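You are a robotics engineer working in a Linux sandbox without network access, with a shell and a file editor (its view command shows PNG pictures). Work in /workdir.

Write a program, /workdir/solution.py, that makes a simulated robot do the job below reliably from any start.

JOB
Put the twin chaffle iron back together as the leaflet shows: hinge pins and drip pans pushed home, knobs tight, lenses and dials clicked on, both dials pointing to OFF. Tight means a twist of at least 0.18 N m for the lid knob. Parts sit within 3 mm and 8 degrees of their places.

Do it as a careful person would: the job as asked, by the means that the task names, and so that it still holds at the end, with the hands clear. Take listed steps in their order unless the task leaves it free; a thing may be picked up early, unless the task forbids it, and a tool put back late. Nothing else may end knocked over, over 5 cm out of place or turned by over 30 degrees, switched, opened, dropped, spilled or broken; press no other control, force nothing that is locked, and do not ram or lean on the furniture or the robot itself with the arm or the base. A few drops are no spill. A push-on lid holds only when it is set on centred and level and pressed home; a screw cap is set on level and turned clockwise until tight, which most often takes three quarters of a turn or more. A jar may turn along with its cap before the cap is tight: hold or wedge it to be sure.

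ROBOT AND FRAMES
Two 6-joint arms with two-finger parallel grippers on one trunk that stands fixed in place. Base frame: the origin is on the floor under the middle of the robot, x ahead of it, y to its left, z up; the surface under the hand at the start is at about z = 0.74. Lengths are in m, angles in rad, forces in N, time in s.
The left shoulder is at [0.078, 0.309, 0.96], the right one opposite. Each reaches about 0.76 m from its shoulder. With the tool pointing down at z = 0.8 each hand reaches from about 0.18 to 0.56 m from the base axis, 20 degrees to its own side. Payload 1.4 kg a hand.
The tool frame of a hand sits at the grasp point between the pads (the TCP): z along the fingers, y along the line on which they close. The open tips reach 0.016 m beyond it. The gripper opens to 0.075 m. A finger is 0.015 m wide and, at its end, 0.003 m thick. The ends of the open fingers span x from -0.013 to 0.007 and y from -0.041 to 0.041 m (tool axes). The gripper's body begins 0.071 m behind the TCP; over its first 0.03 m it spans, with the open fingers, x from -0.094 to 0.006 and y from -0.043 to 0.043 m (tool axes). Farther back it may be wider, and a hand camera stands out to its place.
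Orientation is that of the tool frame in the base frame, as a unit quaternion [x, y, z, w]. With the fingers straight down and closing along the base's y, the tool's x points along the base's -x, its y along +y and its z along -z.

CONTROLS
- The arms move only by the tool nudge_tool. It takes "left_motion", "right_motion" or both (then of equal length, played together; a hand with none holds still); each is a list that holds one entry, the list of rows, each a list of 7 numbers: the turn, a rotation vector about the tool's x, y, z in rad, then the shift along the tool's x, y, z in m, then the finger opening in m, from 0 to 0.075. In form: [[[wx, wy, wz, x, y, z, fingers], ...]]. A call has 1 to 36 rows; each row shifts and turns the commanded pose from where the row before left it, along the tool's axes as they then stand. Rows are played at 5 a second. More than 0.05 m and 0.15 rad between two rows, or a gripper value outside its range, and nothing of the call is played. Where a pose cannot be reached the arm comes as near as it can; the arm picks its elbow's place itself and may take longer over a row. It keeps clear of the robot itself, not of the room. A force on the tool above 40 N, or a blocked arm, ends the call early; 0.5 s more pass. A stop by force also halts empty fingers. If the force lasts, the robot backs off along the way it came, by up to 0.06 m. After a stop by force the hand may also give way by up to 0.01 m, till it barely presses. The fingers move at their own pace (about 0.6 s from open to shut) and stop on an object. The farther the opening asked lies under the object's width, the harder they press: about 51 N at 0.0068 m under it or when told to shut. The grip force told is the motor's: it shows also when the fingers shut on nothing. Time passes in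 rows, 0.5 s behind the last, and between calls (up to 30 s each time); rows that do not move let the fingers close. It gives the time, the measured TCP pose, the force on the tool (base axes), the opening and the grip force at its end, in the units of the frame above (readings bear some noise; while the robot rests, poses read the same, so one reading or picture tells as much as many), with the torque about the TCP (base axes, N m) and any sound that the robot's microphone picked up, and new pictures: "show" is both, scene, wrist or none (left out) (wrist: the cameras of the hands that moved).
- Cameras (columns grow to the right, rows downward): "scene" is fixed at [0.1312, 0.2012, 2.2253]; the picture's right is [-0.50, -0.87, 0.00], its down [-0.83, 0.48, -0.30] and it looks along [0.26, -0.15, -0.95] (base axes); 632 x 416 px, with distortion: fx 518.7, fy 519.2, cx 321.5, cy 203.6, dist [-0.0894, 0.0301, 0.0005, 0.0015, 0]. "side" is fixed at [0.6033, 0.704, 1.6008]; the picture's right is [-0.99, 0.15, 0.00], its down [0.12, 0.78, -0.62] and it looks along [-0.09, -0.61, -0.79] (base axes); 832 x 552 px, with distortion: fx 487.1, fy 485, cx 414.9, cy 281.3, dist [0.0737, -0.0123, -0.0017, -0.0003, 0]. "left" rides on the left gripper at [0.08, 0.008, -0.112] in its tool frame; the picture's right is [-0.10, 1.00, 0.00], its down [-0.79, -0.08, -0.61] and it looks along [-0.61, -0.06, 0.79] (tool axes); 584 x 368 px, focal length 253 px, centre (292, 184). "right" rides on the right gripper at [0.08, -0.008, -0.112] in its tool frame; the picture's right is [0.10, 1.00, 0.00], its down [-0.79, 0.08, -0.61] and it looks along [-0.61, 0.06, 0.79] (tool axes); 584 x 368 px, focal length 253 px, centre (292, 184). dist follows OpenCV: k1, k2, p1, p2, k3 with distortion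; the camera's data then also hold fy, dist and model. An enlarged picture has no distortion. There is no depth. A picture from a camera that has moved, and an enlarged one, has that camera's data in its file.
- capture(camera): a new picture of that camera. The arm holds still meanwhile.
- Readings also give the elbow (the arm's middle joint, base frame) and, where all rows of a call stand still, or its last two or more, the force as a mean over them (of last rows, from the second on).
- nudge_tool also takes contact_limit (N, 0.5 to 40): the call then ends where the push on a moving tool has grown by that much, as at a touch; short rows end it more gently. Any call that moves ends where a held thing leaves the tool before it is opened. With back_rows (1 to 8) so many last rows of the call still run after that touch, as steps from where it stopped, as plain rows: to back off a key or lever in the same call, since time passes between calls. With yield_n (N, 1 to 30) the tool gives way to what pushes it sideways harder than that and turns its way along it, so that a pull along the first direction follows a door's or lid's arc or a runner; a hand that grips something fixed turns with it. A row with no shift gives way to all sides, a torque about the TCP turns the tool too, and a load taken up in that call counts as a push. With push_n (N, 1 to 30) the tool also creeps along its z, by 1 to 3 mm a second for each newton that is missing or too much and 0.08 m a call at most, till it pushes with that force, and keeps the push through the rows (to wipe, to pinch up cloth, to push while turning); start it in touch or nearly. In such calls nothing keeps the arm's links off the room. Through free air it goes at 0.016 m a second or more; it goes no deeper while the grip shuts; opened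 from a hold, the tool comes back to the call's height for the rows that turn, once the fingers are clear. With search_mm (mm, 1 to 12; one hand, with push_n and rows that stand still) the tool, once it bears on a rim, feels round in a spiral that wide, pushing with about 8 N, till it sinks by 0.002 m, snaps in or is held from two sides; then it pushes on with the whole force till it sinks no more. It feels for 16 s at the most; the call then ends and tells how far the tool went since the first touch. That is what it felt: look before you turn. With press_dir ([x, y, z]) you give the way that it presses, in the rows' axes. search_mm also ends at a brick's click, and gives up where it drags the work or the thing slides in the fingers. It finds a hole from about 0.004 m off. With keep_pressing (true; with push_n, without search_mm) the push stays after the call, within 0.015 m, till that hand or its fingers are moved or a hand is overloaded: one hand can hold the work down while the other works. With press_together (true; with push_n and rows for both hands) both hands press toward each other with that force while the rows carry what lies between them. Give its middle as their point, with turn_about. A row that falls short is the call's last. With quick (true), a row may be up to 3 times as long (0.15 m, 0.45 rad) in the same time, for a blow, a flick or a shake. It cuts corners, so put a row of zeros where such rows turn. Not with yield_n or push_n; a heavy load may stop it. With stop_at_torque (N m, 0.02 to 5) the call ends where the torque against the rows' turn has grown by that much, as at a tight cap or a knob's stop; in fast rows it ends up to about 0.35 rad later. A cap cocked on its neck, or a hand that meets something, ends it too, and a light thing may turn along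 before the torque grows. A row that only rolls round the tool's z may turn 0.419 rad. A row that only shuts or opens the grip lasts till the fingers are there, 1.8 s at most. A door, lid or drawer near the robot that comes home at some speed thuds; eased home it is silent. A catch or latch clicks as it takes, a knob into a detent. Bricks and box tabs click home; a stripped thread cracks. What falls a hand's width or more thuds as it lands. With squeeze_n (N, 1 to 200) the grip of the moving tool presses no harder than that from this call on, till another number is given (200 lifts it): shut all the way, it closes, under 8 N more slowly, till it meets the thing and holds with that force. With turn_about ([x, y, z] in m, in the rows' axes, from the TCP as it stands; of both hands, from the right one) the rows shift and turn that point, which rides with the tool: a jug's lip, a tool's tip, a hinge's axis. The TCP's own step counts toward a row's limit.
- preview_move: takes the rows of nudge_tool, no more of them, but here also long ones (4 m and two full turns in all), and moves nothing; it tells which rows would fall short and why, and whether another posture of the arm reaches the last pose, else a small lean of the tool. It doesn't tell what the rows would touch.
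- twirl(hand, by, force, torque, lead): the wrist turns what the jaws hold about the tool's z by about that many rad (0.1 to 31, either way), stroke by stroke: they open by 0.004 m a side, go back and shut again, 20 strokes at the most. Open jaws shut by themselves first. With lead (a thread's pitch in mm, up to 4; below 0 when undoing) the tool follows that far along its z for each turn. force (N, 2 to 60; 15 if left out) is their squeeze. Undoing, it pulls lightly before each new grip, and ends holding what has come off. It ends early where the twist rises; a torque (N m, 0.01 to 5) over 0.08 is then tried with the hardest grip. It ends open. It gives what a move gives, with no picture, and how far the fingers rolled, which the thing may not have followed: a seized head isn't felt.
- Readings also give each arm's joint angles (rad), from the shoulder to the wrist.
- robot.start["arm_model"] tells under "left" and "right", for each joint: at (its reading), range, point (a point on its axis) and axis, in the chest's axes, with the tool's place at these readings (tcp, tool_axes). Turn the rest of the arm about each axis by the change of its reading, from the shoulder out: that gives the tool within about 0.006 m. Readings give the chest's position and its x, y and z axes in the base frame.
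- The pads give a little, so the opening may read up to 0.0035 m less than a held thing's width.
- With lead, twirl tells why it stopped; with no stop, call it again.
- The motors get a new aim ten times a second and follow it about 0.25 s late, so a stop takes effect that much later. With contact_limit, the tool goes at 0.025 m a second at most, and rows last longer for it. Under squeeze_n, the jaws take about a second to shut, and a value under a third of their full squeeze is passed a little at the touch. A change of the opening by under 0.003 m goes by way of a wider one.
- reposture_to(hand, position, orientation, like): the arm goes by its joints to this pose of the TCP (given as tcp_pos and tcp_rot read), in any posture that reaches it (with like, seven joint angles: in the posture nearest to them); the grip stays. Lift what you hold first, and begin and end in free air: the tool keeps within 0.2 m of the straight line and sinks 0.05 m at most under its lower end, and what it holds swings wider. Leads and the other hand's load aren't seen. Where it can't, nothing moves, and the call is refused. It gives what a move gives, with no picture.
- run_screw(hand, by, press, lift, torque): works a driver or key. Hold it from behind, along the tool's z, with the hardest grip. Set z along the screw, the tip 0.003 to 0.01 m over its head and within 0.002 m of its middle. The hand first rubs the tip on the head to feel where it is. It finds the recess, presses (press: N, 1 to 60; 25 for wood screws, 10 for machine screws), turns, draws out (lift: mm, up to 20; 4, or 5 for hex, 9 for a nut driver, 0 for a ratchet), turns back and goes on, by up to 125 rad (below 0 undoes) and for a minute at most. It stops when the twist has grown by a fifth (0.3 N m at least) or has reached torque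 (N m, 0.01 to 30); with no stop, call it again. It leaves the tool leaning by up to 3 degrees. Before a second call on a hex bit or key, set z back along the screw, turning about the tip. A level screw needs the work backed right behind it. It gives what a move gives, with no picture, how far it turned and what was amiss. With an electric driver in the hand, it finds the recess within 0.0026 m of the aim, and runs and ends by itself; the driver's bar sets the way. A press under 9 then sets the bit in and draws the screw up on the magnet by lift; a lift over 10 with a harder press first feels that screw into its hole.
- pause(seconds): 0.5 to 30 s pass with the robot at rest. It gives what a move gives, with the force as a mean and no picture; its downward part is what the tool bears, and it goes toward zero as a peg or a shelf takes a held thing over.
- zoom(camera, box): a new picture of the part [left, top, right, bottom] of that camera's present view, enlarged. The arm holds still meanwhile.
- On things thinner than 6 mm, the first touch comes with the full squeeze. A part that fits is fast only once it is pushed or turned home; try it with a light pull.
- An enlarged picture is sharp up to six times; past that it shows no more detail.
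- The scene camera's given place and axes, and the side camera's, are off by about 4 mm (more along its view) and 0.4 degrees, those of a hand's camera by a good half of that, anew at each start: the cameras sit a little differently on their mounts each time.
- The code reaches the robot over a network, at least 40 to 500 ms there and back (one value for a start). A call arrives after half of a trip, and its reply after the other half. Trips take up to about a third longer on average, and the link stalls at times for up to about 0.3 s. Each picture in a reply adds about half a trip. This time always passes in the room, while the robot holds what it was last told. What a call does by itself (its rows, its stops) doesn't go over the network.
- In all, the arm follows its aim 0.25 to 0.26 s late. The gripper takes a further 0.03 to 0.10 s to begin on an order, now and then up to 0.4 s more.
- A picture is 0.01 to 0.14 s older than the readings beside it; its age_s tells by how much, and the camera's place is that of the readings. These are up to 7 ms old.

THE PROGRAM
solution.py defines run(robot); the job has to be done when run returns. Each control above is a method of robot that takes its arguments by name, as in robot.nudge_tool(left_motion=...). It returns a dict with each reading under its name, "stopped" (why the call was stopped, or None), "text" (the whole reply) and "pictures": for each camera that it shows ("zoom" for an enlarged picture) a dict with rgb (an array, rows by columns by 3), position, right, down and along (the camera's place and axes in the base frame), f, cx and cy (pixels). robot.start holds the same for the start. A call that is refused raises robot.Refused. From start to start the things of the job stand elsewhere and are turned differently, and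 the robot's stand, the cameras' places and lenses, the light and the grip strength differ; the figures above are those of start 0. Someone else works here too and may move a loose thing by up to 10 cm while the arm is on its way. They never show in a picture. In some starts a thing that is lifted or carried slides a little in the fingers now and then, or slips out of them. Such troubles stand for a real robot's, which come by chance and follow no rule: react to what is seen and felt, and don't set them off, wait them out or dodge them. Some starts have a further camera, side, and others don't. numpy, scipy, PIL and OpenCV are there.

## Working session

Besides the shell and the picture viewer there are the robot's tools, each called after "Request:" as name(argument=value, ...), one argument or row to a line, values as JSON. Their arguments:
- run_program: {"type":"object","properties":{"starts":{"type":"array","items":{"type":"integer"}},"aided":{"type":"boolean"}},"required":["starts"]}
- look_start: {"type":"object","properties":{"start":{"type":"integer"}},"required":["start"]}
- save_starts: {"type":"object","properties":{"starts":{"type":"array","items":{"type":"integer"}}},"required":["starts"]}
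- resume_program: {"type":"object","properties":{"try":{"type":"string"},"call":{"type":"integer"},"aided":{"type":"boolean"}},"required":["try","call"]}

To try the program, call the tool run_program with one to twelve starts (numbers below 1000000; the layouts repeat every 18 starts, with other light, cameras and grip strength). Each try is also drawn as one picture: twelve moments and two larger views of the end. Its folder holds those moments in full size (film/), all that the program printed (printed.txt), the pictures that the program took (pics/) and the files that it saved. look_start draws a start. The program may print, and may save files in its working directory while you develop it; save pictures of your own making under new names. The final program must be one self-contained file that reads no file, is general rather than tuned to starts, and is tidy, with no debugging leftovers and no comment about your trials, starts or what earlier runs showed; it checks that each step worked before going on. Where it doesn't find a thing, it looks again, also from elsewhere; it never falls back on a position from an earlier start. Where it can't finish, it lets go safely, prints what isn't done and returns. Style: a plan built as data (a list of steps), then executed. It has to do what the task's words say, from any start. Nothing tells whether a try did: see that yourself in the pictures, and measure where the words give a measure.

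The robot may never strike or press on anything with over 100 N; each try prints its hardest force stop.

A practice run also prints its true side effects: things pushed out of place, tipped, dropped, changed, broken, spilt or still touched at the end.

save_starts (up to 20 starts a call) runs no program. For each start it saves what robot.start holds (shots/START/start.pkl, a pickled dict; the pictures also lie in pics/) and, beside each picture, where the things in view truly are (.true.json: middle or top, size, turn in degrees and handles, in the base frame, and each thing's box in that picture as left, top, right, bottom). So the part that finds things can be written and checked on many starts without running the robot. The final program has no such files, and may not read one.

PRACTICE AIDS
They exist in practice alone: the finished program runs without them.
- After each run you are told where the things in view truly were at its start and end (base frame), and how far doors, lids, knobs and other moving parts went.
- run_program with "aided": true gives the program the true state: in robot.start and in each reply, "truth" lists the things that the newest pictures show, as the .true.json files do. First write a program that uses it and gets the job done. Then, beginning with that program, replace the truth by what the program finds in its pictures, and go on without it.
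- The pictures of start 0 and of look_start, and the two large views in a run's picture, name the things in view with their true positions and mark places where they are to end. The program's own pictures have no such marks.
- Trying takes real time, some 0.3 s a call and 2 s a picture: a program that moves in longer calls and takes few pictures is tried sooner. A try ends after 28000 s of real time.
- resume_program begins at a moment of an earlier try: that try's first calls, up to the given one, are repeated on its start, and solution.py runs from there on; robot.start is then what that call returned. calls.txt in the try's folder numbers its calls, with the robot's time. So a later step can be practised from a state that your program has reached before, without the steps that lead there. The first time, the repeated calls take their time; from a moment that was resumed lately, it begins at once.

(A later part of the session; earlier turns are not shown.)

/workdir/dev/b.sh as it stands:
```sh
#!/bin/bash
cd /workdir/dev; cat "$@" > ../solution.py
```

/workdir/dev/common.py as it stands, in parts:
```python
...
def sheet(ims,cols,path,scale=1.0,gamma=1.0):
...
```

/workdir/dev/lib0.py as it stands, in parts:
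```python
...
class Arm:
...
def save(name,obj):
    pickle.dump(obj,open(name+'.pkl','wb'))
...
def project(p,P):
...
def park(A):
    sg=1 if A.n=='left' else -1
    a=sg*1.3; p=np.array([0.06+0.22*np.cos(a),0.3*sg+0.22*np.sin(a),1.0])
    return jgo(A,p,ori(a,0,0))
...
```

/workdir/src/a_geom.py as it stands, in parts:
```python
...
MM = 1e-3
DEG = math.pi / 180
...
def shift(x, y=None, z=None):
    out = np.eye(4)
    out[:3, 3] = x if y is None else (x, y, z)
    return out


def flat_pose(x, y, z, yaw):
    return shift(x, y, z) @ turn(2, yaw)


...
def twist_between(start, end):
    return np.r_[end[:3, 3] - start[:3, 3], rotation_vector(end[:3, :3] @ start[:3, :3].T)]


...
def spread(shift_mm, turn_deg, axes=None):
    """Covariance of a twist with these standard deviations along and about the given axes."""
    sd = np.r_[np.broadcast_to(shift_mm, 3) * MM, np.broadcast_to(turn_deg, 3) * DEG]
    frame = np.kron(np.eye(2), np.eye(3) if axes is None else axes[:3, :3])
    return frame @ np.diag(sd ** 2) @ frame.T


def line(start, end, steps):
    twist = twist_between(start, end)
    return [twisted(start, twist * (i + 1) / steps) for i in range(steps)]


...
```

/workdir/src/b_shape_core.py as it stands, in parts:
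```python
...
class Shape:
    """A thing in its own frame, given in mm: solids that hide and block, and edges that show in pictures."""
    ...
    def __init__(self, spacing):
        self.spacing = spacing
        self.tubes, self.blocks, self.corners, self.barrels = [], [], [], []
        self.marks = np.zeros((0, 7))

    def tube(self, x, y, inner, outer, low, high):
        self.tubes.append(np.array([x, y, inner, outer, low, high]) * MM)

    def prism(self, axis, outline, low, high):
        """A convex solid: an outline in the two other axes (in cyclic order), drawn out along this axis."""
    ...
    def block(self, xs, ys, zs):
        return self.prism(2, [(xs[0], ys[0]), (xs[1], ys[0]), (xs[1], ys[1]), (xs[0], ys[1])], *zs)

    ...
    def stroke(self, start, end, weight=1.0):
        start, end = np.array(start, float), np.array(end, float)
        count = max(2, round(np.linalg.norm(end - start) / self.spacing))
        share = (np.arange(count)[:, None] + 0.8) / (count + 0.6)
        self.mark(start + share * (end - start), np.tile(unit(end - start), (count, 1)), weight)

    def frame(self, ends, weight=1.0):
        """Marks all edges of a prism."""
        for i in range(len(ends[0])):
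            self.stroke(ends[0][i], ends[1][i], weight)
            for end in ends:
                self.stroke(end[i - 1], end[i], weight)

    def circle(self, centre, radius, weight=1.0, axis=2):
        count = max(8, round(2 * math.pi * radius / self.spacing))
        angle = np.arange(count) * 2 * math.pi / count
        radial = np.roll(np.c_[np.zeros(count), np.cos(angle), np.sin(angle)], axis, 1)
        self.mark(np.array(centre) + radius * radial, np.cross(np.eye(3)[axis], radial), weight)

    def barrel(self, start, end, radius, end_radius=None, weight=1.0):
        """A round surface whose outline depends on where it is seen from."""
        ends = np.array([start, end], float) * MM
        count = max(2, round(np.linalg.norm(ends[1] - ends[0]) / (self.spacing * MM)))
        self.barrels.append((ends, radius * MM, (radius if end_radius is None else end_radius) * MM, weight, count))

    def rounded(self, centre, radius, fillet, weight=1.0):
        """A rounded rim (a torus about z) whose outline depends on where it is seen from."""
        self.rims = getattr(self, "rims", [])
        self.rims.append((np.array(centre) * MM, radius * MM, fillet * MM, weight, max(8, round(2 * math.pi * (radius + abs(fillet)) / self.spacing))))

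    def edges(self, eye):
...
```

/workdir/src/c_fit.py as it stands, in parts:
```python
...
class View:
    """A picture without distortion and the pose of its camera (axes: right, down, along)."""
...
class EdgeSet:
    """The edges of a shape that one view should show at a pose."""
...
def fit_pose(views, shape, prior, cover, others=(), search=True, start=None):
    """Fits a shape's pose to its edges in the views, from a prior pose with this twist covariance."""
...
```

View /tmp/a.png

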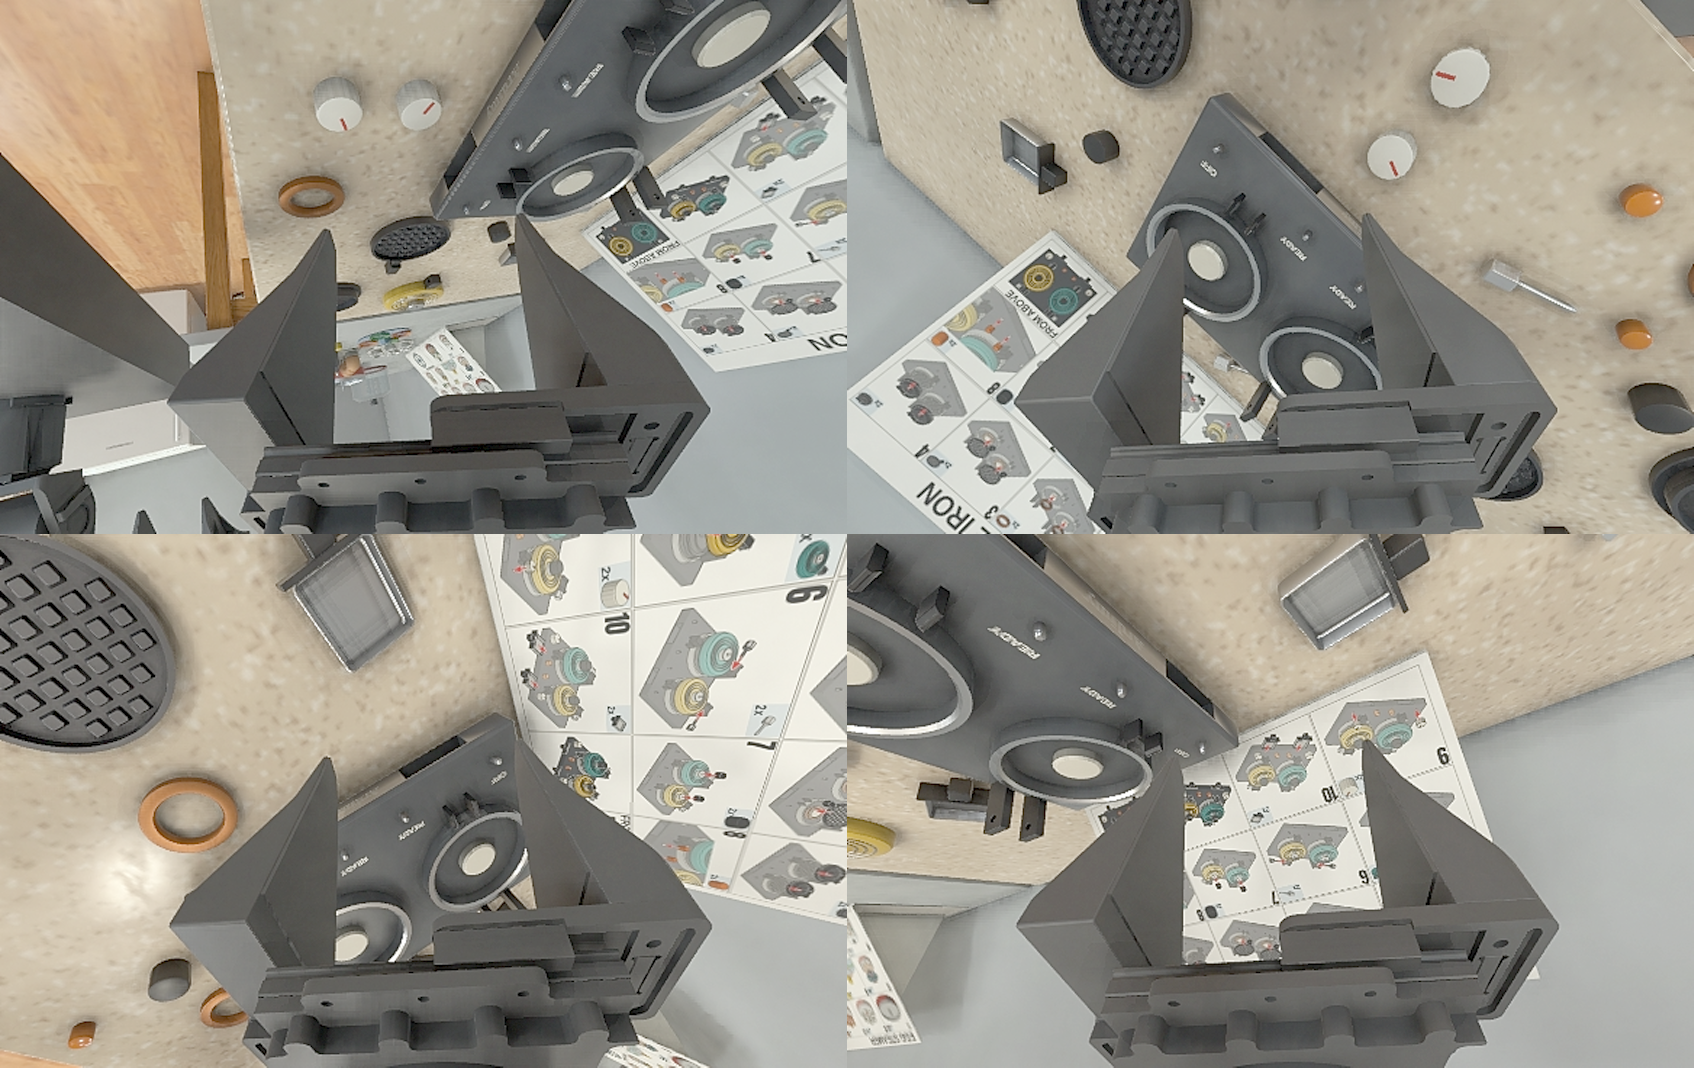

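```bash
cd /workdir; python - <<'E'
s=open('src/b_shape_core.py').read()
s=s.replace('self.tubes, self.blocks, self.corners, self.barrels = [], [], [], []','self.tubes, self.blocks, self.corners, self.barrels, self.rims = [], [], [], [], []')
s=s.replace('''        self.rims = getattr(self, "rims", [])
        self.rims.append((np.array(centre) * MM, radius * MM, fillet * MM, weight, max(8, round(2 * math.pi * (radius + abs(fillet)) / self.spacing))))
''','''        count = max(8, round(2 * math.pi * (radius + abs(fillet)) / self.spacing))
        self.rims.append((np.array(centre) * MM, radius * MM, fillet * MM, weight, count))
''').replace('getattr(self, "rims", [])','self.rims')
open('src/b_shape_core.py','w').write(s)
E
cd dev; cat > sh0.py <<'E'
import sys; 
exec(''.join(open('/workdir/src/'+f).read() for f in ('a_geom.py','b_shape_core.py','c_fit.py')))
import pickle
from PIL import Image
np.set_printoptions(precision=3,suppress=True,linewidth=170)
class P(dict):
    __getattr__=dict.__getitem__
def base(d):
    s=Shape(4)
    s.block((-148,148),(-106,106),(0,d.H))
    for a,b in (((-145,-d.by),(145,-d.by)),((-145,d.by),(145,d.by)),((-d.bx,-103),(-d.bx,103)),((d.bx,-103),(d.bx,103))):
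        s.barrel((*a,d.bz),(*b,d.bz),2.0)
    for g in (-1,1):
        x=g*d.wx
        s.tube(x,d.wy,d.wi,d.wo,d.H,d.wh)
        s.circle((x,d.wy,d.wh),d.wo); s.circle((x,d.wy,d.wh),d.wc); s.circle((x,d.wy,d.wl),d.wi)
        s.tube(x,d.wy,0,d.br,d.H,d.bl)
        s.circle((x,d.wy,d.H),d.br);s.circle((x,d.wy,d.bl),d.br);s.circle((x,d.wy,d.bh),d.bc)
        for k in (-1,1):
            s.frame(s.prism(1,[(d.H,x+k*d.ci),(d.cl,x+k*d.ci),(d.ch,x+k*d.cc),(d.ch,x+k*d.co),(d.H,x+k*d.co)],d.c0,d.c1))
            s.circle((x+k*d.ci,d.hy,d.hz),d.hr,axis=0); s.circle((x+k*d.co,d.hy,d.hz),d.hr2,axis=0)
            s.frame(s.prism(1,[(d.H,x+k*d.fi),(d.fl,x+k*d.fi),(d.fh,x+k*d.fc),(d.fh,x+k*d.fo),(d.H,x+k*d.fo)],d.f0,d.f1))
            s.stroke((g*d.sx+k*d.sw,-106.1,0),(g*d.sx+k*d.sw,-106.1,d.sh))
        s.stroke((g*d.sx-d.sw,-106.1,d.sh),(g*d.sx+d.sw,-106.1,d.sh))
        for px,py in ((d.p1,d.py),(d.p2,d.py2)):
            s.barrel((g*px,py,d.H),(g*px,py,d.ph),d.pr)
    return s
def ring(d):
    s=Shape(2)
    s.tube(0,0,d.ri+1,d.ro-1,0,d.h-1)
    s.rounded((0,0,d.h-d.f),d.ro-d.f,d.f);s.rounded((0,0,d.f0),d.ro-d.f0,d.f0)
    s.rounded((0,0,d.h-d.fi),d.ri+d.fi,-d.fi);s.rounded((0,0,d.fj),d.ri+d.fj,-d.fj)
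    return s
def lower(d):
    s=Shape(2.5)
    s.tube(0,0,0,d.ro,0,d.fl); s.tube(0,0,d.ri,d.ro,0,d.h)
    s.circle((0,0,d.h),d.ro);s.circle((0,0,d.h),d.ri);s.circle((0,0,0),d.ro)
    s.frame(s.block((-d.hw,d.hw),(-d.h1,-d.h0),(d.hl,d.hh)))
    s.frame(s.block((-d.nw,d.nw),(-d.h0,-d.ro+1),(d.nl,d.nh)))
    return s
def upper(d):
    s=Shape(2.5)
    s.tube(0,0,0,d.ro,d.z0,d.z1); s.circle((0,0,d.z0),d.ro); s.circle((0,0,d.z1),d.ro)
    s.tube(0,0,d.ki,d.ko,d.z1,d.kh); s.circle((0,0,d.kh),d.ki); s.circle((0,0,d.kh),d.ko); s.circle((0,0,d.z1),d.ko,0.5); s.circle((0,0,d.z1),d.ki,0.5)
    s.tube(0,0,0,d.hr,d.z1,d.hh); s.circle((0,0,d.hh),d.hr); s.circle((0,0,d.z1),d.hr); s.barrel((0,0,d.z1),(0,0,d.hh),d.hr)
    s.tube(0,0,0,d.sr,d.hh,47); s.barrel((0,0,d.hh),(0,0,46),d.sr); s.circle((0,0,d.sh),d.sr-0.8); s.circle((0,0,d.hh),d.sr)
    s.frame(s.block((-d.tw,d.tw),(d.ro-1,d.t1),(d.tl,d.th)))
    return s
def lid(d):
    s=Shape(2.5)
    s.tube(0,0,0,d.ro,0,d.z1); s.tube(0,0,0,d.ro-d.f,0,d.top)
    s.circle((0,0,0),d.ro); s.rounded((0,0,d.z1),d.ro-d.f,d.f)
    for r in (d.r1,d.r2,d.r3):
        s.circle((0,0,d.rz),r-d.rw); s.circle((0,0,d.rz),r+d.rw)
    s.tube(0,0,0,d.br,d.top,d.bh-1); s.circle((0,0,d.bh),d.bc); s.circle((0,0,d.top),d.br); s.barrel((0,0,d.top),(0,0,d.bh-1),d.br); s.circle((0,0,d.bh),d.hr)
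    s.frame(s.block((-d.lw,d.lw),(d.ro-2,d.l1),(d.ll,d.lh)))
    for k in (-1,1): s.circle((k*d.lw,d.hy,d.hz),d.hr2,axis=0)
    return s
def pin(d):
    s=Shape(1.5)
    hexa=[(d.af/math.cos(math.pi/6)*math.cos(k*math.pi/3),8+d.af/math.cos(math.pi/6)*math.sin(k*math.pi/3)) for k in range(6)]
    s.frame(s.prism(0,hexa,d.x0,d.x1))
    s.barrel((d.x1+1,0,8),(d.x2,0,8),d.r); s.barrel((d.x2,0,8),(d.x3,0,8),d.r,d.r2); s.stroke((d.x3,-1,8),(d.x3,1,8))
    return s
def pan(d):
    s=Shape(2.5)
    s.frame(s.block((-d.pw,d.pw),(d.p0,d.p1),(0,d.ph)))
    s.frame(s.block((-d.hw,d.hw),(d.h0,d.p0),(d.hl,d.hh)))
    s.block((-d.tw,d.tw),(d.p1,d.t1),(0,d.th))
    for z in (d.tl,d.th):
        for k in (-1,1): s.stroke((k*d.tw,d.p1+4,z),(k*d.tw,d.t1-4,z))
        s.stroke((-d.tw+4,d.t1,z),(d.tw-4,d.t1,z))
    return s
def can(d):
    s=Shape(1.2)
    s.tube(0,0,0,d.r,0,d.h); s.circle((0,0,0),d.r); s.circle((0,0,d.h),d.r2); s.barrel((0,0,0),(0,0,d.h),d.r)
    return s
DIMS={'base':(base,P(H=24,bx=146,by=104,bz=22,wx=74,wy=13,wi=53,wo=60,wc=56,wh=40,wl=37,br=19,bl=30,bh=32,bc=17.5,ci=11,co=19,cc=15,cl=76,ch=82,c0=78,c1=104,hy=91,hz=64,hr=3.5,hr2=4.5,fi=9,fo=13,fc=12,fl=36,fh=42,f0=-67,f1=-51,sx=74,sw=29,sh=16,p1=120,p2=28,py=-83,py2=-83,ph=31,pr=2.7)),
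 'heating ring':(ring,P(ri=20,ro=29,h=9,f=2.5,f0=1,fi=2.5,fj=1)),
 'lower waffle plate':(lower,P(ro=52,ri=48,h=12,fl=5,hw=8,h1=88,h0=62,hl=1,hh=17,nw=7,nl=3,nh=11)),
 'upper waffle plate':(upper,P(ro=52,z0=3,z1=9,ki=41,ko=45,kh=21,hr=11,hh=21,sr=3,sh=48,tw=10,t1=72,tl=4,th=9)),
 'lid':(lid,P(ro=59,z1=14,f=6,top=20,r1=29,r2=37,r3=45,rw=1,rz=20.5,br=17,bc=16,bh=31,hr=4,lw=10,l1=86,ll=1,lh=20,hy=78,hz=11,hr2=4)),
 'hinge pin':(pin,P(af=8,x0=-31,x1=-11,x2=23,x3=31,r=3,r2=1)),
 'drip pan':(pan,P(pw=33,p0=-22,p1=-18,ph=20,hw=9,h0=-42,hl=2,hh=18,tw=28,t1=42,th=14,tl=1)),
 'lid knob':(can,P(r=15,r2=15,h=19)),'heat dial':(can,P(r=15,r2=15,h=18)),'lamp lens':(can,P(r=8,r2=8,h=12))}
OFF={'lower waffle plate':18,'upper waffle plate':-10,'lid':-13.5}
def kind(n): return 'base' if 'base' in n else 'lid' if 'iron lid' in n else n
def tpose(t):
    return flat_pose(t['centre'][0],t['centre'][1],0.74,t['yaw']*DEG)@shift(0,OFF.get(kind(t['name']),0)*MM,0)
def overlay(view,items,scale=1,gamma=0.55,crop=None,others=()):
    im=(255*(view.rgb/255.)**gamma).astype(np.uint8)
    if scale!=1: im=cv2.resize(im,None,fx=scale,fy=scale,interpolation=cv2.INTER_CUBIC)
    allp=[]
    for sh,po in items:
        e=EdgeSet(view,sh,po,[i for i in items if i[1] is not po]+list(others))
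        for p,a in zip(e.pixels,e.along):
            p=(p+0.5)*scale-0.5; allp.append(p)
            cv2.line(im,tuple(np.round((p-a*1.5)*16).astype(int)),tuple(np.round((p+a*1.5)*16).astype(int)),(255,0,0),1,cv2.LINE_AA,4)
    if crop and allp:
        c=(np.min(allp,0)+np.max(allp,0))/2; h=crop//2
        x=int(np.clip(c[0]-h,0,max(0,im.shape[1]-crop))); y=int(np.clip(c[1]-h,0,max(0,im.shape[0]-crop))); im=im[y:y+crop,x:x+crop]
    return im
E
cat > v.py <<'E'
from sh0 import *
from common import sheet
D=pickle.load(open('../runs/004_start0/D.pkl','rb'))
ims=[]
t=D['truth'][0]; f,d=DIMS['base']; sh=f(d)
vs=[View(p) for p in D['side'][:4]]
r=fit_pose(vs,sh,tpose(t),spread(5,0.5)); print(twist_between(tpose(t),r.pose)*1e3,r.seen)
sheet([overlay(v,[(sh,r.pose)]) for v in vs],2,'/tmp/a.png')
E
python v.py
```

```text
[-0.054 -2.804  3.798 -1.882 -0.459 -3.314] 0.4313941366027171
```

View /tmp/a.png

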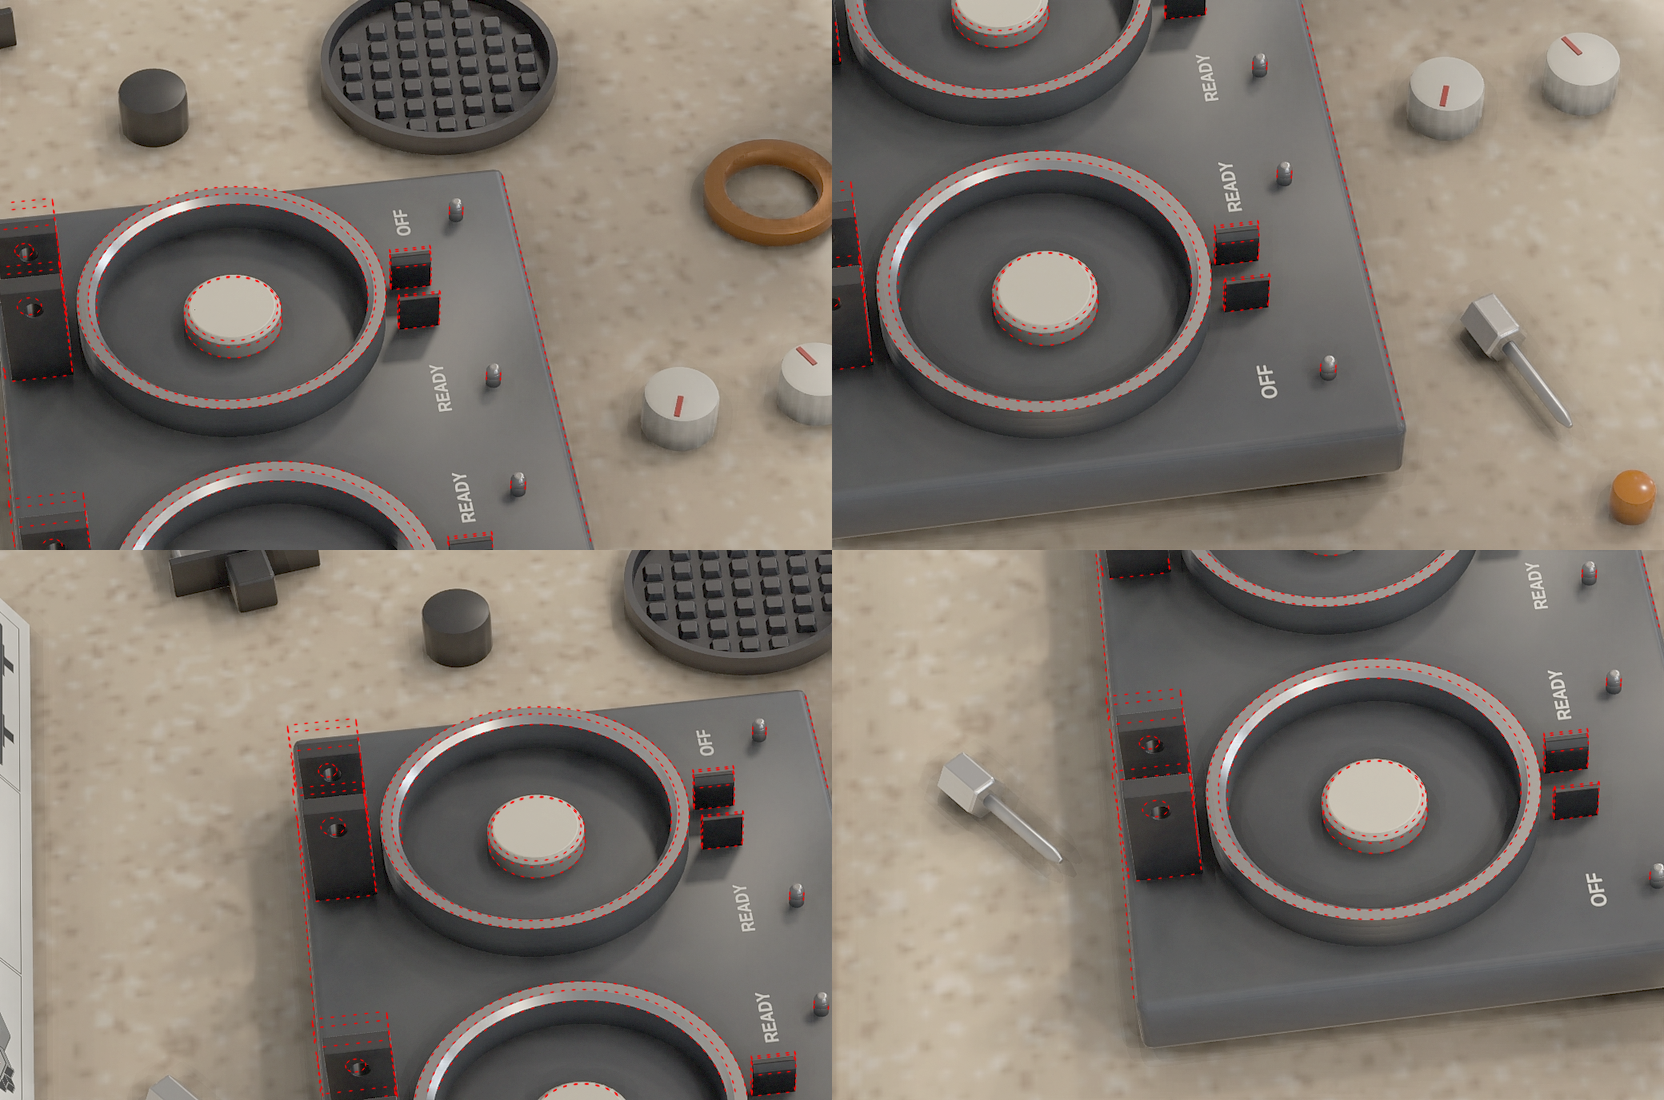

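```bash
cd /workdir/dev; cat > e4.py <<'E'
def tiles(pic,mmpp=1.0):
    H,W=pic['rgb'].shape[:2]
    X,Y=np.meshgrid(np.arange(0.16,0.9,0.02),np.arange(-0.70,0.66,0.02)); P=np.stack([X,Y,0*X+0.74],-1).reshape(-1,3)
    uv=project(pic,P); dep=np.median((P-pic['position'])@pic['along'])
    k=min(6,dep/pic['f']*1e3/mmpp)
    uv=uv[(uv[:,0]>0)&(uv[:,0]<W)&(uv[:,1]>0)&(uv[:,1]<H)]
    w,h=W/k,H/k; out=[]
    lo,hi=uv[:,1].min(),uv[:,1].max(); n=int(np.ceil((hi-lo)/(0.93*h)))
    for i in range(n):
        v=lo+(i+0.5)*(hi-lo)/n; row=uv[np.abs(uv[:,1]-v)<=(hi-lo)/n/2,0]
        m=int(np.ceil(np.ptp(row)/(0.95*w)))
        for j in range(m):
            u=row.min()+(j+0.5)*np.ptp(row)/m
            u=np.clip(u,w/2,W-w/2); vv=np.clip(v,h/2,H-h/2)
            out.append([int(round(x)) for x in (u-w/2,vv-h/2,u+w/2,vv+h/2)])
    return out,k,len(uv)/len(P)
def run(robot):
    L=Arm(robot,'left'); Rr=Arm(robot,'right')
    park(L); park(Rr)
    sc=robot.capture(camera='scene')['pictures']['scene']
    bx,k,share=tiles(sc)
    D={'scene':sc,'truth':robot.start.get('truth'),'start':robot.start,'mosaic':[robot.zoom(camera='scene',box=b)['pictures']['zoom'] for b in bx]}
    print(len(bx),round(k,2),round(share,2),'side' in robot.start['pictures'])
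    save('S',D)
E
./b.sh lib0.py e4.py
```

```text
(no output)
```

Request:
run_program(
  starts=[18,19,20,21,22,23,24,25,26],
  aided=true,
)

```text
start 18: the program ran to its end; ended at 11 s after 10 calls; force stops 0; side effects: none; picture: runs/007_start18/film.png
truly, at the start (base frame, m): twin chaffle iron base middle [0.534, -0.02, 0.781], turned -90.0 degrees; heating ring middle [0.285, 0.144, 0.744], turned 142.0 degrees; lower waffle plate middle [0.539, 0.222, 0.748], turned 67.0 degrees; upper waffle plate middle [0.372, 0.323, 0.764], turned -7.0 degrees; teal iron lid middle [0.528, 0.407, 0.755], turned 173.0 degrees; hinge pin middle [0.375, 0.088, 0.748], turned 110.0 degrees; drip pan middle [0.688, 0.21, 0.75], turned -26.0 degrees; heating ring middle [0.312, -0.166, 0.744], turned 93.0 degrees; lower waffle plate middle [0.438, -0.28, 0.748], turned -4.0 degrees; upper waffle plate middle [0.348, -0.453, 0.764], turned 109.0 degrees; yellow iron lid middle [0.521, -0.482, 0.755], turned -10.0 degrees; hinge pin middle [0.683, 0.015, 0.748], turned 127.0 degrees; drip pan middle [0.658, -0.325, 0.75], turned -169.0 degrees; lid knob middle [0.37, 0.21, 0.75], turned 142.0 degrees; heat dial middle [0.321, -0.052, 0.749], turned -154.0 degrees; lamp lens middle [0.35, 0.15, 0.747], turned -93.0 degrees
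truly, at the end (base frame, m): twin chaffle iron base middle [0.534, -0.02, 0.781], turned -90.0 degrees; heating ring middle [0.285, 0.144, 0.744], turned 142.0 degrees; lower waffle plate middle [0.539, 0.222, 0.748], turned 67.0 degrees; upper waffle plate middle [0.372, 0.323, 0.764], turned -7.0 degrees; teal iron lid middle [0.528, 0.407, 0.755], turned 173.0 degrees; hinge pin middle [0.375, 0.088, 0.748], turned 110.0 degrees; drip pan middle [0.688, 0.21, 0.75], turned -26.0 degrees; heating ring middle [0.312, -0.166, 0.744], turned 93.0 degrees; lower waffle plate middle [0.438, -0.28, 0.748], turned -4.0 degrees; upper waffle plate middle [0.348, -0.453, 0.764], turned 109.0 degrees; yellow iron lid middle [0.521, -0.482, 0.755], turned -10.0 degrees; hinge pin middle [0.683, 0.015, 0.748], turned 127.0 degrees; drip pan middle [0.658, -0.325, 0.75], turned -169.0 degrees; lid knob middle [0.37, 0.21, 0.75], turned 142.0 degrees; heat dial middle [0.321, -0.052, 0.749], turned -154.0 degrees; lamp lens middle [0.35, 0.15, 0.747], turned -93.0 degrees
7 2.74 0.97 True

start 19: the program ran to its end; ended at 9 s after 13 calls; force stops 0; side effects: none; picture: runs/007_start19/film.png
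truly, at the start (base frame, m): twin chaffle iron base middle [0.596, -0.064, 0.781], turned -86.0 degrees; heating ring middle [0.344, 0.214, 0.744], turned -134.0 degrees; lower waffle plate middle [0.562, 0.164, 0.748], turned -91.0 degrees; upper waffle plate middle [0.371, 0.357, 0.764], turned 48.0 degrees; teal iron lid middle [0.714, 0.356, 0.755], turned -17.0 degrees; hinge pin middle [0.499, 0.35, 0.748], turned 89.0 degrees; drip pan middle [0.711, 0.164, 0.75], turned -171.0 degrees; heating ring middle [0.386, 0.037, 0.744], turned 180.0 degrees; lower waffle plate middle [0.57, -0.311, 0.748], turned -70.0 degrees; upper waffle plate middle [0.402, -0.532, 0.764], turned -160.0 degrees; yellow iron lid middle [0.719, -0.538, 0.755], turned 152.0 degrees; hinge pin middle [0.566, -0.484, 0.748], turned -106.0 degrees; drip pan middle [0.739, -0.312, 0.75], turned 79.0 degrees; lid knob middle [0.367, 0.132, 0.75], turned 175.0 degrees; heat dial middle [0.351, -0.153, 0.749], turned 111.0 degrees; lamp lens middle [0.321, -0.013, 0.747], turned 111.0 degrees
truly, at the end (base frame, m): twin chaffle iron base middle [0.596, -0.064, 0.781], turned -86.0 degrees; heating ring middle [0.344, 0.214, 0.744], turned -134.0 degrees; lower waffle plate middle [0.562, 0.164, 0.748], turned -91.0 degrees; upper waffle plate middle [0.371, 0.357, 0.764], turned 48.0 degrees; teal iron lid middle [0.714, 0.356, 0.755], turned -17.0 degrees; hinge pin middle [0.499, 0.35, 0.748], turned 89.0 degrees; drip pan middle [0.711, 0.164, 0.75], turned -171.0 degrees; heating ring middle [0.386, 0.037, 0.744], turned 180.0 degrees; lower waffle plate middle [0.57, -0.311, 0.748], turned -70.0 degrees; upper waffle plate middle [0.402, -0.532, 0.764], turned -160.0 degrees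; yellow iron lid middle [0.719, -0.538, 0.755], turned 152.0 degrees; hinge pin middle [0.566, -0.484, 0.748], turned -106.0 degrees; drip pan middle [0.739, -0.312, 0.75], turned 79.0 degrees; lid knob middle [0.367, 0.132, 0.75], turned 175.0 degrees; heat dial middle [0.351, -0.153, 0.749], turned 111.0 degrees; lid knob middle [0.441, -0.363, 0.75], turned -60.0 degrees
10 3.45 1.0 True

start 20: the program ran to its end; ended at 8 s after 11 calls; force stops 0; side effects: none; picture: runs/007_start20/film.png
truly, at the start (base frame, m): twin chaffle iron base middle [0.523, -0.08, 0.781], turned -93.0 degrees; heating ring middle [0.325, 0.137, 0.744], turned -99.0 degrees; lower waffle plate middle [0.471, 0.153, 0.748], turned 90.0 degrees; upper waffle plate middle [0.342, 0.35, 0.764], turned 143.0 degrees; teal iron lid middle [0.553, 0.355, 0.755], turned 2.0 degrees; hinge pin middle [0.666, 0.127, 0.748], turned -64.0 degrees; drip pan middle [0.678, 0.261, 0.75], turned 86.0 degrees; heating ring middle [0.327, -0.02, 0.744], turned -119.0 degrees; lower waffle plate middle [0.476, -0.321, 0.748], turned -98.0 degrees; upper waffle plate middle [0.404, -0.529, 0.764], turned -56.0 degrees; yellow iron lid middle [0.588, -0.558, 0.755], turned 160.0 degrees; hinge pin middle [0.708, -0.415, 0.748], turned 25.0 degrees; drip pan middle [0.64, -0.312, 0.75], turned -132.0 degrees; lid knob middle [0.361, 0.221, 0.75], turned 129.0 degrees; heat dial middle [0.318, -0.281, 0.749], turned 168.0 degrees; lamp lens middle [0.28, 0.052, 0.747], turned 126.0 degrees
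truly, at the end (base frame, m): twin chaffle iron base middle [0.523, -0.08, 0.781], turned -93.0 degrees; heating ring middle [0.325, 0.137, 0.744], turned -99.0 degrees; lower waffle plate middle [0.471, 0.153, 0.748], turned 90.0 degrees; upper waffle plate middle [0.342, 0.35, 0.764], turned 143.0 degrees; teal iron lid middle [0.553, 0.355, 0.755], turned 2.0 degrees; hinge pin middle [0.666, 0.127, 0.748], turned -64.0 degrees; drip pan middle [0.678, 0.261, 0.75], turned 86.0 degrees; heating ring middle [0.327, -0.02, 0.744], turned -119.0 degrees; lower waffle plate middle [0.476, -0.321, 0.748], turned -98.0 degrees; upper waffle plate middle [0.404, -0.529, 0.764], turned -56.0 degrees; yellow iron lid middle [0.588, -0.558, 0.755], turned 160.0 degrees; hinge pin middle [0.708, -0.415, 0.748], turned 25.0 degrees; drip pan middle [0.64, -0.312, 0.75], turned -132.0 degrees; lid knob middle [0.361, 0.221, 0.75], turned 129.0 degrees; heat dial middle [0.318, -0.281, 0.749], turned 168.0 degrees; lamp lens middle [0.28, 0.052, 0.747], turned 126.0 degrees
8 3.09 0.98 True

start 21: the program ran to its end; ended at 7 s after 10 calls; force stops 0; side effects: none; picture: runs/007_start21/film.png
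truly, at the start (base frame, m): twin chaffle iron base middle [0.579, 0.024, 0.781], turned 0.0 degrees; heating ring middle [0.356, 0.052, 0.744], turned 16.0 degrees; lower waffle plate middle [0.473, 0.311, 0.748], turned -84.0 degrees; upper waffle plate middle [0.358, 0.5, 0.764], turned 13.0 degrees; teal iron lid middle [0.688, 0.496, 0.755], turned -106.0 degrees; hinge pin middle [0.458, 0.198, 0.748], turned 12.0 degrees; drip pan middle [0.665, 0.329, 0.75], turned 13.0 degrees; heating ring middle [0.339, -0.252, 0.744], turned -10.0 degrees; lower waffle plate middle [0.509, -0.221, 0.748], turned 19.0 degrees; upper waffle plate middle [0.423, -0.45, 0.764], turned 10.0 degrees; yellow iron lid middle [0.688, -0.426, 0.755], turned -151.0 degrees; hinge pin middle [0.408, -0.331, 0.748], turned -174.0 degrees; drip pan middle [0.64, -0.246, 0.75], turned -179.0 degrees; lid knob middle [0.534, 0.185, 0.75], turned -50.0 degrees; heat dial middle [0.383, -0.06, 0.749], turned 3.0 degrees; lamp lens middle [0.32, 0.212, 0.747], turned 67.0 degrees
truly, at the end (base frame, m): twin chaffle iron base middle [0.579, 0.024, 0.781], turned 0.0 degrees; heating ring middle [0.356, 0.052, 0.744], turned 16.0 degrees; lower waffle plate middle [0.473, 0.311, 0.748], turned -84.0 degrees; upper waffle plate middle [0.358, 0.5, 0.764], turned 13.0 degrees; teal iron lid middle [0.688, 0.496, 0.755], turned -106.0 degrees; hinge pin middle [0.458, 0.198, 0.748], turned 12.0 degrees; drip pan middle [0.665, 0.329, 0.75], turned 13.0 degrees; heating ring middle [0.339, -0.252, 0.744], turned -10.0 degrees; lower waffle plate middle [0.509, -0.221, 0.748], turned 19.0 degrees; upper waffle plate middle [0.423, -0.45, 0.764], turned 10.0 degrees; yellow iron lid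 middle [0.688, -0.426, 0.755], turned -151.0 degrees; hinge pin middle [0.408, -0.331, 0.748], turned -174.0 degrees; drip pan middle [0.64, -0.246, 0.75], turned -179.0 degrees; lid knob middle [0.534, 0.185, 0.75], turned -50.0 degrees; heat dial middle [0.383, -0.06, 0.749], turned 3.0 degrees; lamp lens middle [0.32, 0.212, 0.747], turned 67.0 degrees
7 3.18 0.95 True

start 22: the program ran to its end; ended at 7 s after 9 calls; force stops 0; side effects: none; picture: runs/007_start22/film.png
truly, at the start (base frame, m): twin chaffle iron base middle [0.579, -0.065, 0.781], turned 177.0 degrees; heating ring middle [0.488, 0.098, 0.744], turned -174.0 degrees; lower waffle plate middle [0.488, 0.21, 0.748], turned -91.0 degrees; upper waffle plate middle [0.396, 0.437, 0.764], turned 91.0 degrees; teal iron lid middle [0.566, 0.389, 0.755], turned 109.0 degrees; hinge pin middle [0.694, 0.333, 0.748], turned 126.0 degrees; drip pan middle [0.657, 0.171, 0.75], turned -174.0 degrees; heating ring middle [0.371, -0.093, 0.744], turned 94.0 degrees; lower waffle plate middle [0.487, -0.272, 0.748], turned -82.0 degrees; upper waffle plate middle [0.383, -0.437, 0.764], turned -6.0 degrees; yellow iron lid middle [0.598, -0.476, 0.755], turned 175.0 degrees; hinge pin middle [0.524, -0.366, 0.748], turned 7.0 degrees; drip pan middle [0.651, -0.277, 0.75], turned -154.0 degrees; lid knob middle [0.364, -0.161, 0.75], turned 119.0 degrees; heat dial middle [0.325, 0.168, 0.749], turned -5.0 degrees; lamp lens middle [0.293, -0.011, 0.747], turned -118.0 degrees
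truly, at the end (base frame, m): twin chaffle iron base middle [0.579, -0.065, 0.781], turned 177.0 degrees; heating ring middle [0.488, 0.098, 0.744], turned -174.0 degrees; lower waffle plate middle [0.488, 0.21, 0.748], turned -91.0 degrees; upper waffle plate middle [0.396, 0.437, 0.764], turned 91.0 degrees; teal iron lid middle [0.566, 0.389, 0.755], turned 109.0 degrees; hinge pin middle [0.694, 0.333, 0.748], turned 126.0 degrees; drip pan middle [0.657, 0.171, 0.75], turned -174.0 degrees; heating ring middle [0.371, -0.093, 0.744], turned 94.0 degrees; lower waffle plate middle [0.487, -0.272, 0.748], turned -82.0 degrees; upper waffle plate middle [0.383, -0.437, 0.764], turned -6.0 degrees; yellow iron lid middle [0.598, -0.476, 0.755], turned 175.0 degrees; hinge pin middle [0.524, -0.366, 0.748], turned 7.0 degrees; drip pan middle [0.651, -0.277, 0.75], turned -154.0 degrees; lid knob middle [0.364, -0.161, 0.75], turned 119.0 degrees; heat dial middle [0.325, 0.168, 0.749], turned -5.0 degrees; lamp lens middle [0.293, -0.011, 0.747], turned -118.0 degrees
6 2.95 1.0 True

start 23: the program ran to its end; ended at 8 s after 13 calls; force stops 0; side effects: none; picture: runs/007_start23/film.png
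truly, at the start (base frame, m): twin chaffle iron base middle [0.56, -0.006, 0.781], turned -89.0 degrees; heating ring middle [0.315, 0.222, 0.744], turned -147.0 degrees; lower waffle plate middle [0.542, 0.324, 0.748], turned -84.0 degrees; upper waffle plate middle [0.378, 0.479, 0.764], turned 49.0 degrees; teal iron lid middle [0.602, 0.519, 0.755], turned -68.0 degrees; hinge pin middle [0.36, 0.343, 0.748], turned 137.0 degrees; drip pan middle [0.748, 0.341, 0.75], turned -19.0 degrees; heating ring middle [0.32, -0.2, 0.744], turned -37.0 degrees; lower waffle plate middle [0.456, -0.233, 0.748], turned 93.0 degrees; upper waffle plate middle [0.406, -0.433, 0.764], turned -113.0 degrees; yellow iron lid middle [0.711, -0.4, 0.755], turned -88.0 degrees; hinge pin middle [0.704, 0.043, 0.748], turned 98.0 degrees; drip pan middle [0.592, -0.271, 0.75], turned -76.0 degrees; lid knob middle [0.382, 0.009, 0.75], turned 171.0 degrees; heat dial middle [0.303, 0.075, 0.749], turned -171.0 degrees; lamp lens middle [0.381, 0.264, 0.747], turned 14.0 degrees
truly, at the end (base frame, m): twin chaffle iron base middle [0.56, -0.006, 0.781], turned -89.0 degrees; heating ring middle [0.315, 0.222, 0.744], turned -147.0 degrees; lower waffle plate middle [0.542, 0.324, 0.748], turned -84.0 degrees; upper waffle plate middle [0.378, 0.479, 0.764], turned 49.0 degrees; teal iron lid middle [0.602, 0.519, 0.755], turned -68.0 degrees; hinge pin middle [0.36, 0.343, 0.748], turned 137.0 degrees; drip pan middle [0.748, 0.341, 0.75], turned -19.0 degrees; heating ring middle [0.32, -0.2, 0.744], turned -37.0 degrees; lower waffle plate middle [0.456, -0.233, 0.748], turned 93.0 degrees; upper waffle plate middle [0.406, -0.433, 0.764], turned -113.0 degrees; yellow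 iron lid middle [0.711, -0.4, 0.755], turned -88.0 degrees; hinge pin middle [0.704, 0.043, 0.748], turned 98.0 degrees; drip pan middle [0.592, -0.271, 0.75], turned -76.0 degrees; lid knob middle [0.382, 0.009, 0.75], turned 171.0 degrees; heat dial middle [0.303, 0.075, 0.749], turned -171.0 degrees; lamp lens middle [0.381, 0.264, 0.747], turned 14.0 degrees
10 3.13 0.99 True

start 24: the program ran to its end; ended at 8 s after 12 calls; force stops 0; side effects: none; picture: runs/007_start24/film.png
truly, at the start (base frame, m): twin chaffle iron base middle [0.529, -0.057, 0.781], turned -91.0 degrees; heating ring middle [0.272, 0.257, 0.744], turned 79.0 degrees; lower waffle plate middle [0.411, 0.182, 0.748], turned -69.0 degrees; upper waffle plate middle [0.326, 0.384, 0.764], turned 89.0 degrees; teal iron lid middle [0.525, 0.4, 0.755], turned -17.0 degrees; hinge pin middle [0.544, 0.232, 0.748], turned 141.0 degrees; drip pan middle [0.641, 0.228, 0.75], turned 4.0 degrees; heating ring middle [0.315, -0.121, 0.744], turned 77.0 degrees; lower waffle plate middle [0.435, -0.289, 0.748], turned -89.0 degrees; upper waffle plate middle [0.28, -0.506, 0.764], turned -77.0 degrees; yellow iron lid middle [0.572, -0.49, 0.755], turned -82.0 degrees; hinge pin middle [0.349, -0.395, 0.748], turned -123.0 degrees; drip pan middle [0.617, -0.362, 0.75], turned 75.0 degrees; lid knob middle [0.294, 0.008, 0.75], turned 179.0 degrees; heat dial middle [0.236, -0.038, 0.749], turned 162.0 degrees; lamp lens middle [0.304, -0.219, 0.747], turned -93.0 degrees
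truly, at the end (base frame, m): twin chaffle iron base middle [0.529, -0.057, 0.781], turned -91.0 degrees; heating ring middle [0.272, 0.257, 0.744], turned 79.0 degrees; lower waffle plate middle [0.411, 0.182, 0.748], turned -69.0 degrees; upper waffle plate middle [0.326, 0.384, 0.764], turned 89.0 degrees; teal iron lid middle [0.525, 0.4, 0.755], turned -17.0 degrees; hinge pin middle [0.544, 0.232, 0.748], turned 141.0 degrees; drip pan middle [0.641, 0.228, 0.75], turned 4.0 degrees; heating ring middle [0.315, -0.121, 0.744], turned 77.0 degrees; lower waffle plate middle [0.435, -0.289, 0.748], turned -89.0 degrees; upper waffle plate middle [0.28, -0.506, 0.764], turned -77.0 degrees; yellow iron lid middle [0.572, -0.49, 0.755], turned -82.0 degrees; hinge pin middle [0.349, -0.395, 0.748], turned -123.0 degrees; drip pan middle [0.617, -0.362, 0.75], turned 75.0 degrees; lid knob middle [0.294, 0.008, 0.75], turned 179.0 degrees; heat dial middle [0.236, -0.038, 0.749], turned 162.0 degrees; lamp lens middle [0.304, -0.219, 0.747], turned -93.0 degrees
9 2.4 1.0 True

start 25: the program ran to its end; ended at 13 s after 11 calls; force stops 0; side effects: none; picture: runs/007_start25/film.png
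truly, at the start (base frame, m): twin chaffle iron base middle [0.534, -0.122, 0.781], turned -90.0 degrees; heating ring middle [0.35, -0.087, 0.744], turned -9.0 degrees; lower waffle plate middle [0.377, 0.125, 0.748], turned -117.0 degrees; upper waffle plate middle [0.379, 0.31, 0.764], turned -119.0 degrees; teal iron lid middle [0.554, 0.239, 0.755], turned -92.0 degrees; hinge pin middle [0.687, 0.021, 0.748], turned 0.0 degrees; drip pan middle [0.797, 0.203, 0.75], turned 169.0 degrees; heating ring middle [0.348, -0.177, 0.744], turned -110.0 degrees; lower waffle plate middle [0.446, -0.356, 0.748], turned -77.0 degrees; upper waffle plate middle [0.369, -0.529, 0.764], turned 18.0 degrees; yellow iron lid middle [0.556, -0.525, 0.755], turned -82.0 degrees; hinge pin middle [0.618, -0.329, 0.748], turned -140.0 degrees; drip pan middle [0.706, -0.502, 0.75], turned -89.0 degrees; lid knob middle [0.274, -0.201, 0.75], turned -47.0 degrees; heat dial middle [0.624, 0.126, 0.749], turned -52.0 degrees; lamp lens middle [0.288, -0.039, 0.747], turned -43.0 degrees
truly, at the end (base frame, m): twin chaffle iron base middle [0.534, -0.122, 0.781], turned -90.0 degrees; heating ring middle [0.35, -0.087, 0.744], turned -9.0 degrees; lower waffle plate middle [0.377, 0.125, 0.748], turned -117.0 degrees; upper waffle plate middle [0.379, 0.31, 0.764], turned -119.0 degrees; teal iron lid middle [0.554, 0.239, 0.755], turned -92.0 degrees; hinge pin middle [0.687, 0.021, 0.748], turned 0.0 degrees; drip pan middle [0.797, 0.203, 0.75], turned 169.0 degrees; heating ring middle [0.348, -0.177, 0.744], turned -110.0 degrees; lower waffle plate middle [0.446, -0.356, 0.748], turned -77.0 degrees; upper waffle plate middle [0.369, -0.529, 0.764], turned 18.0 degrees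; yellow iron lid middle [0.556, -0.525, 0.755], turned -82.0 degrees; hinge pin middle [0.618, -0.329, 0.748], turned -140.0 degrees; drip pan middle [0.706, -0.502, 0.75], turned -89.0 degrees; lid knob middle [0.274, -0.201, 0.75], turned -47.0 degrees; heat dial middle [0.624, 0.126, 0.749], turned -52.0 degrees; lamp lens middle [0.288, -0.039, 0.747], turned -43.0 degrees
8 2.72 1.0 True

start 26: the program ran to its end; ended at 10 s after 11 calls; force stops 0; side effects: none; picture: runs/007_start26/film.png
truly, at the start (base frame, m): twin chaffle iron base middle [0.471, -0.171, 0.781], turned -176.0 degrees; heating ring middle [0.218, 0.042, 0.744], turned -95.0 degrees; lower waffle plate middle [0.376, 0.121, 0.748], turned -89.0 degrees; upper waffle plate middle [0.325, 0.378, 0.764], turned -149.0 degrees; teal iron lid middle [0.699, 0.222, 0.755], turned -115.0 degrees; hinge pin middle [0.366, 0.233, 0.748], turned -60.0 degrees; drip pan middle [0.454, 0.002, 0.75], turned -103.0 degrees; heating ring middle [0.211, -0.313, 0.744], turned 135.0 degrees; lower waffle plate middle [0.35, -0.386, 0.748], turned -92.0 degrees; upper waffle plate middle [0.338, -0.592, 0.764], turned 175.0 degrees; yellow iron lid middle [0.571, -0.5, 0.755], turned -86.0 degrees; hinge pin middle [0.616, -0.356, 0.748], turned -9.0 degrees; drip pan middle [0.502, -0.362, 0.75], turned -156.0 degrees; lid knob middle [0.232, 0.214, 0.75], turned 53.0 degrees; heat dial middle [0.21, -0.059, 0.749], turned -61.0 degrees; lamp lens middle [0.218, -0.189, 0.747], turned 26.0 degrees
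truly, at the end (base frame, m): twin chaffle iron base middle [0.471, -0.171, 0.781], turned -176.0 degrees; heating ring middle [0.218, 0.042, 0.744], turned -95.0 degrees; lower waffle plate middle [0.376, 0.121, 0.748], turned -89.0 degrees; upper waffle plate middle [0.325, 0.378, 0.764], turned -149.0 degrees; teal iron lid middle [0.699, 0.222, 0.755], turned -115.0 degrees; hinge pin middle [0.366, 0.233, 0.748], turned -60.0 degrees; drip pan middle [0.454, 0.002, 0.75], turned -103.0 degrees; heating ring middle [0.211, -0.313, 0.744], turned 135.0 degrees; lower waffle plate middle [0.35, -0.386, 0.748], turned -92.0 degrees; upper waffle plate middle [0.338, -0.592, 0.764], turned 175.0 degrees; yellow iron lid middle [0.571, -0.5, 0.755], turned -86.0 degrees; hinge pin middle [0.616, -0.356, 0.748], turned -9.0 degrees; drip pan middle [0.502, -0.362, 0.75], turned -156.0 degrees; lid knob middle [0.232, 0.214, 0.75], turned 53.0 degrees; heat dial middle [0.21, -0.059, 0.749], turned -61.0 degrees; lamp lens middle [0.218, -0.189, 0.747], turned 26.0 degrees
8 3.82 1.0 True
```

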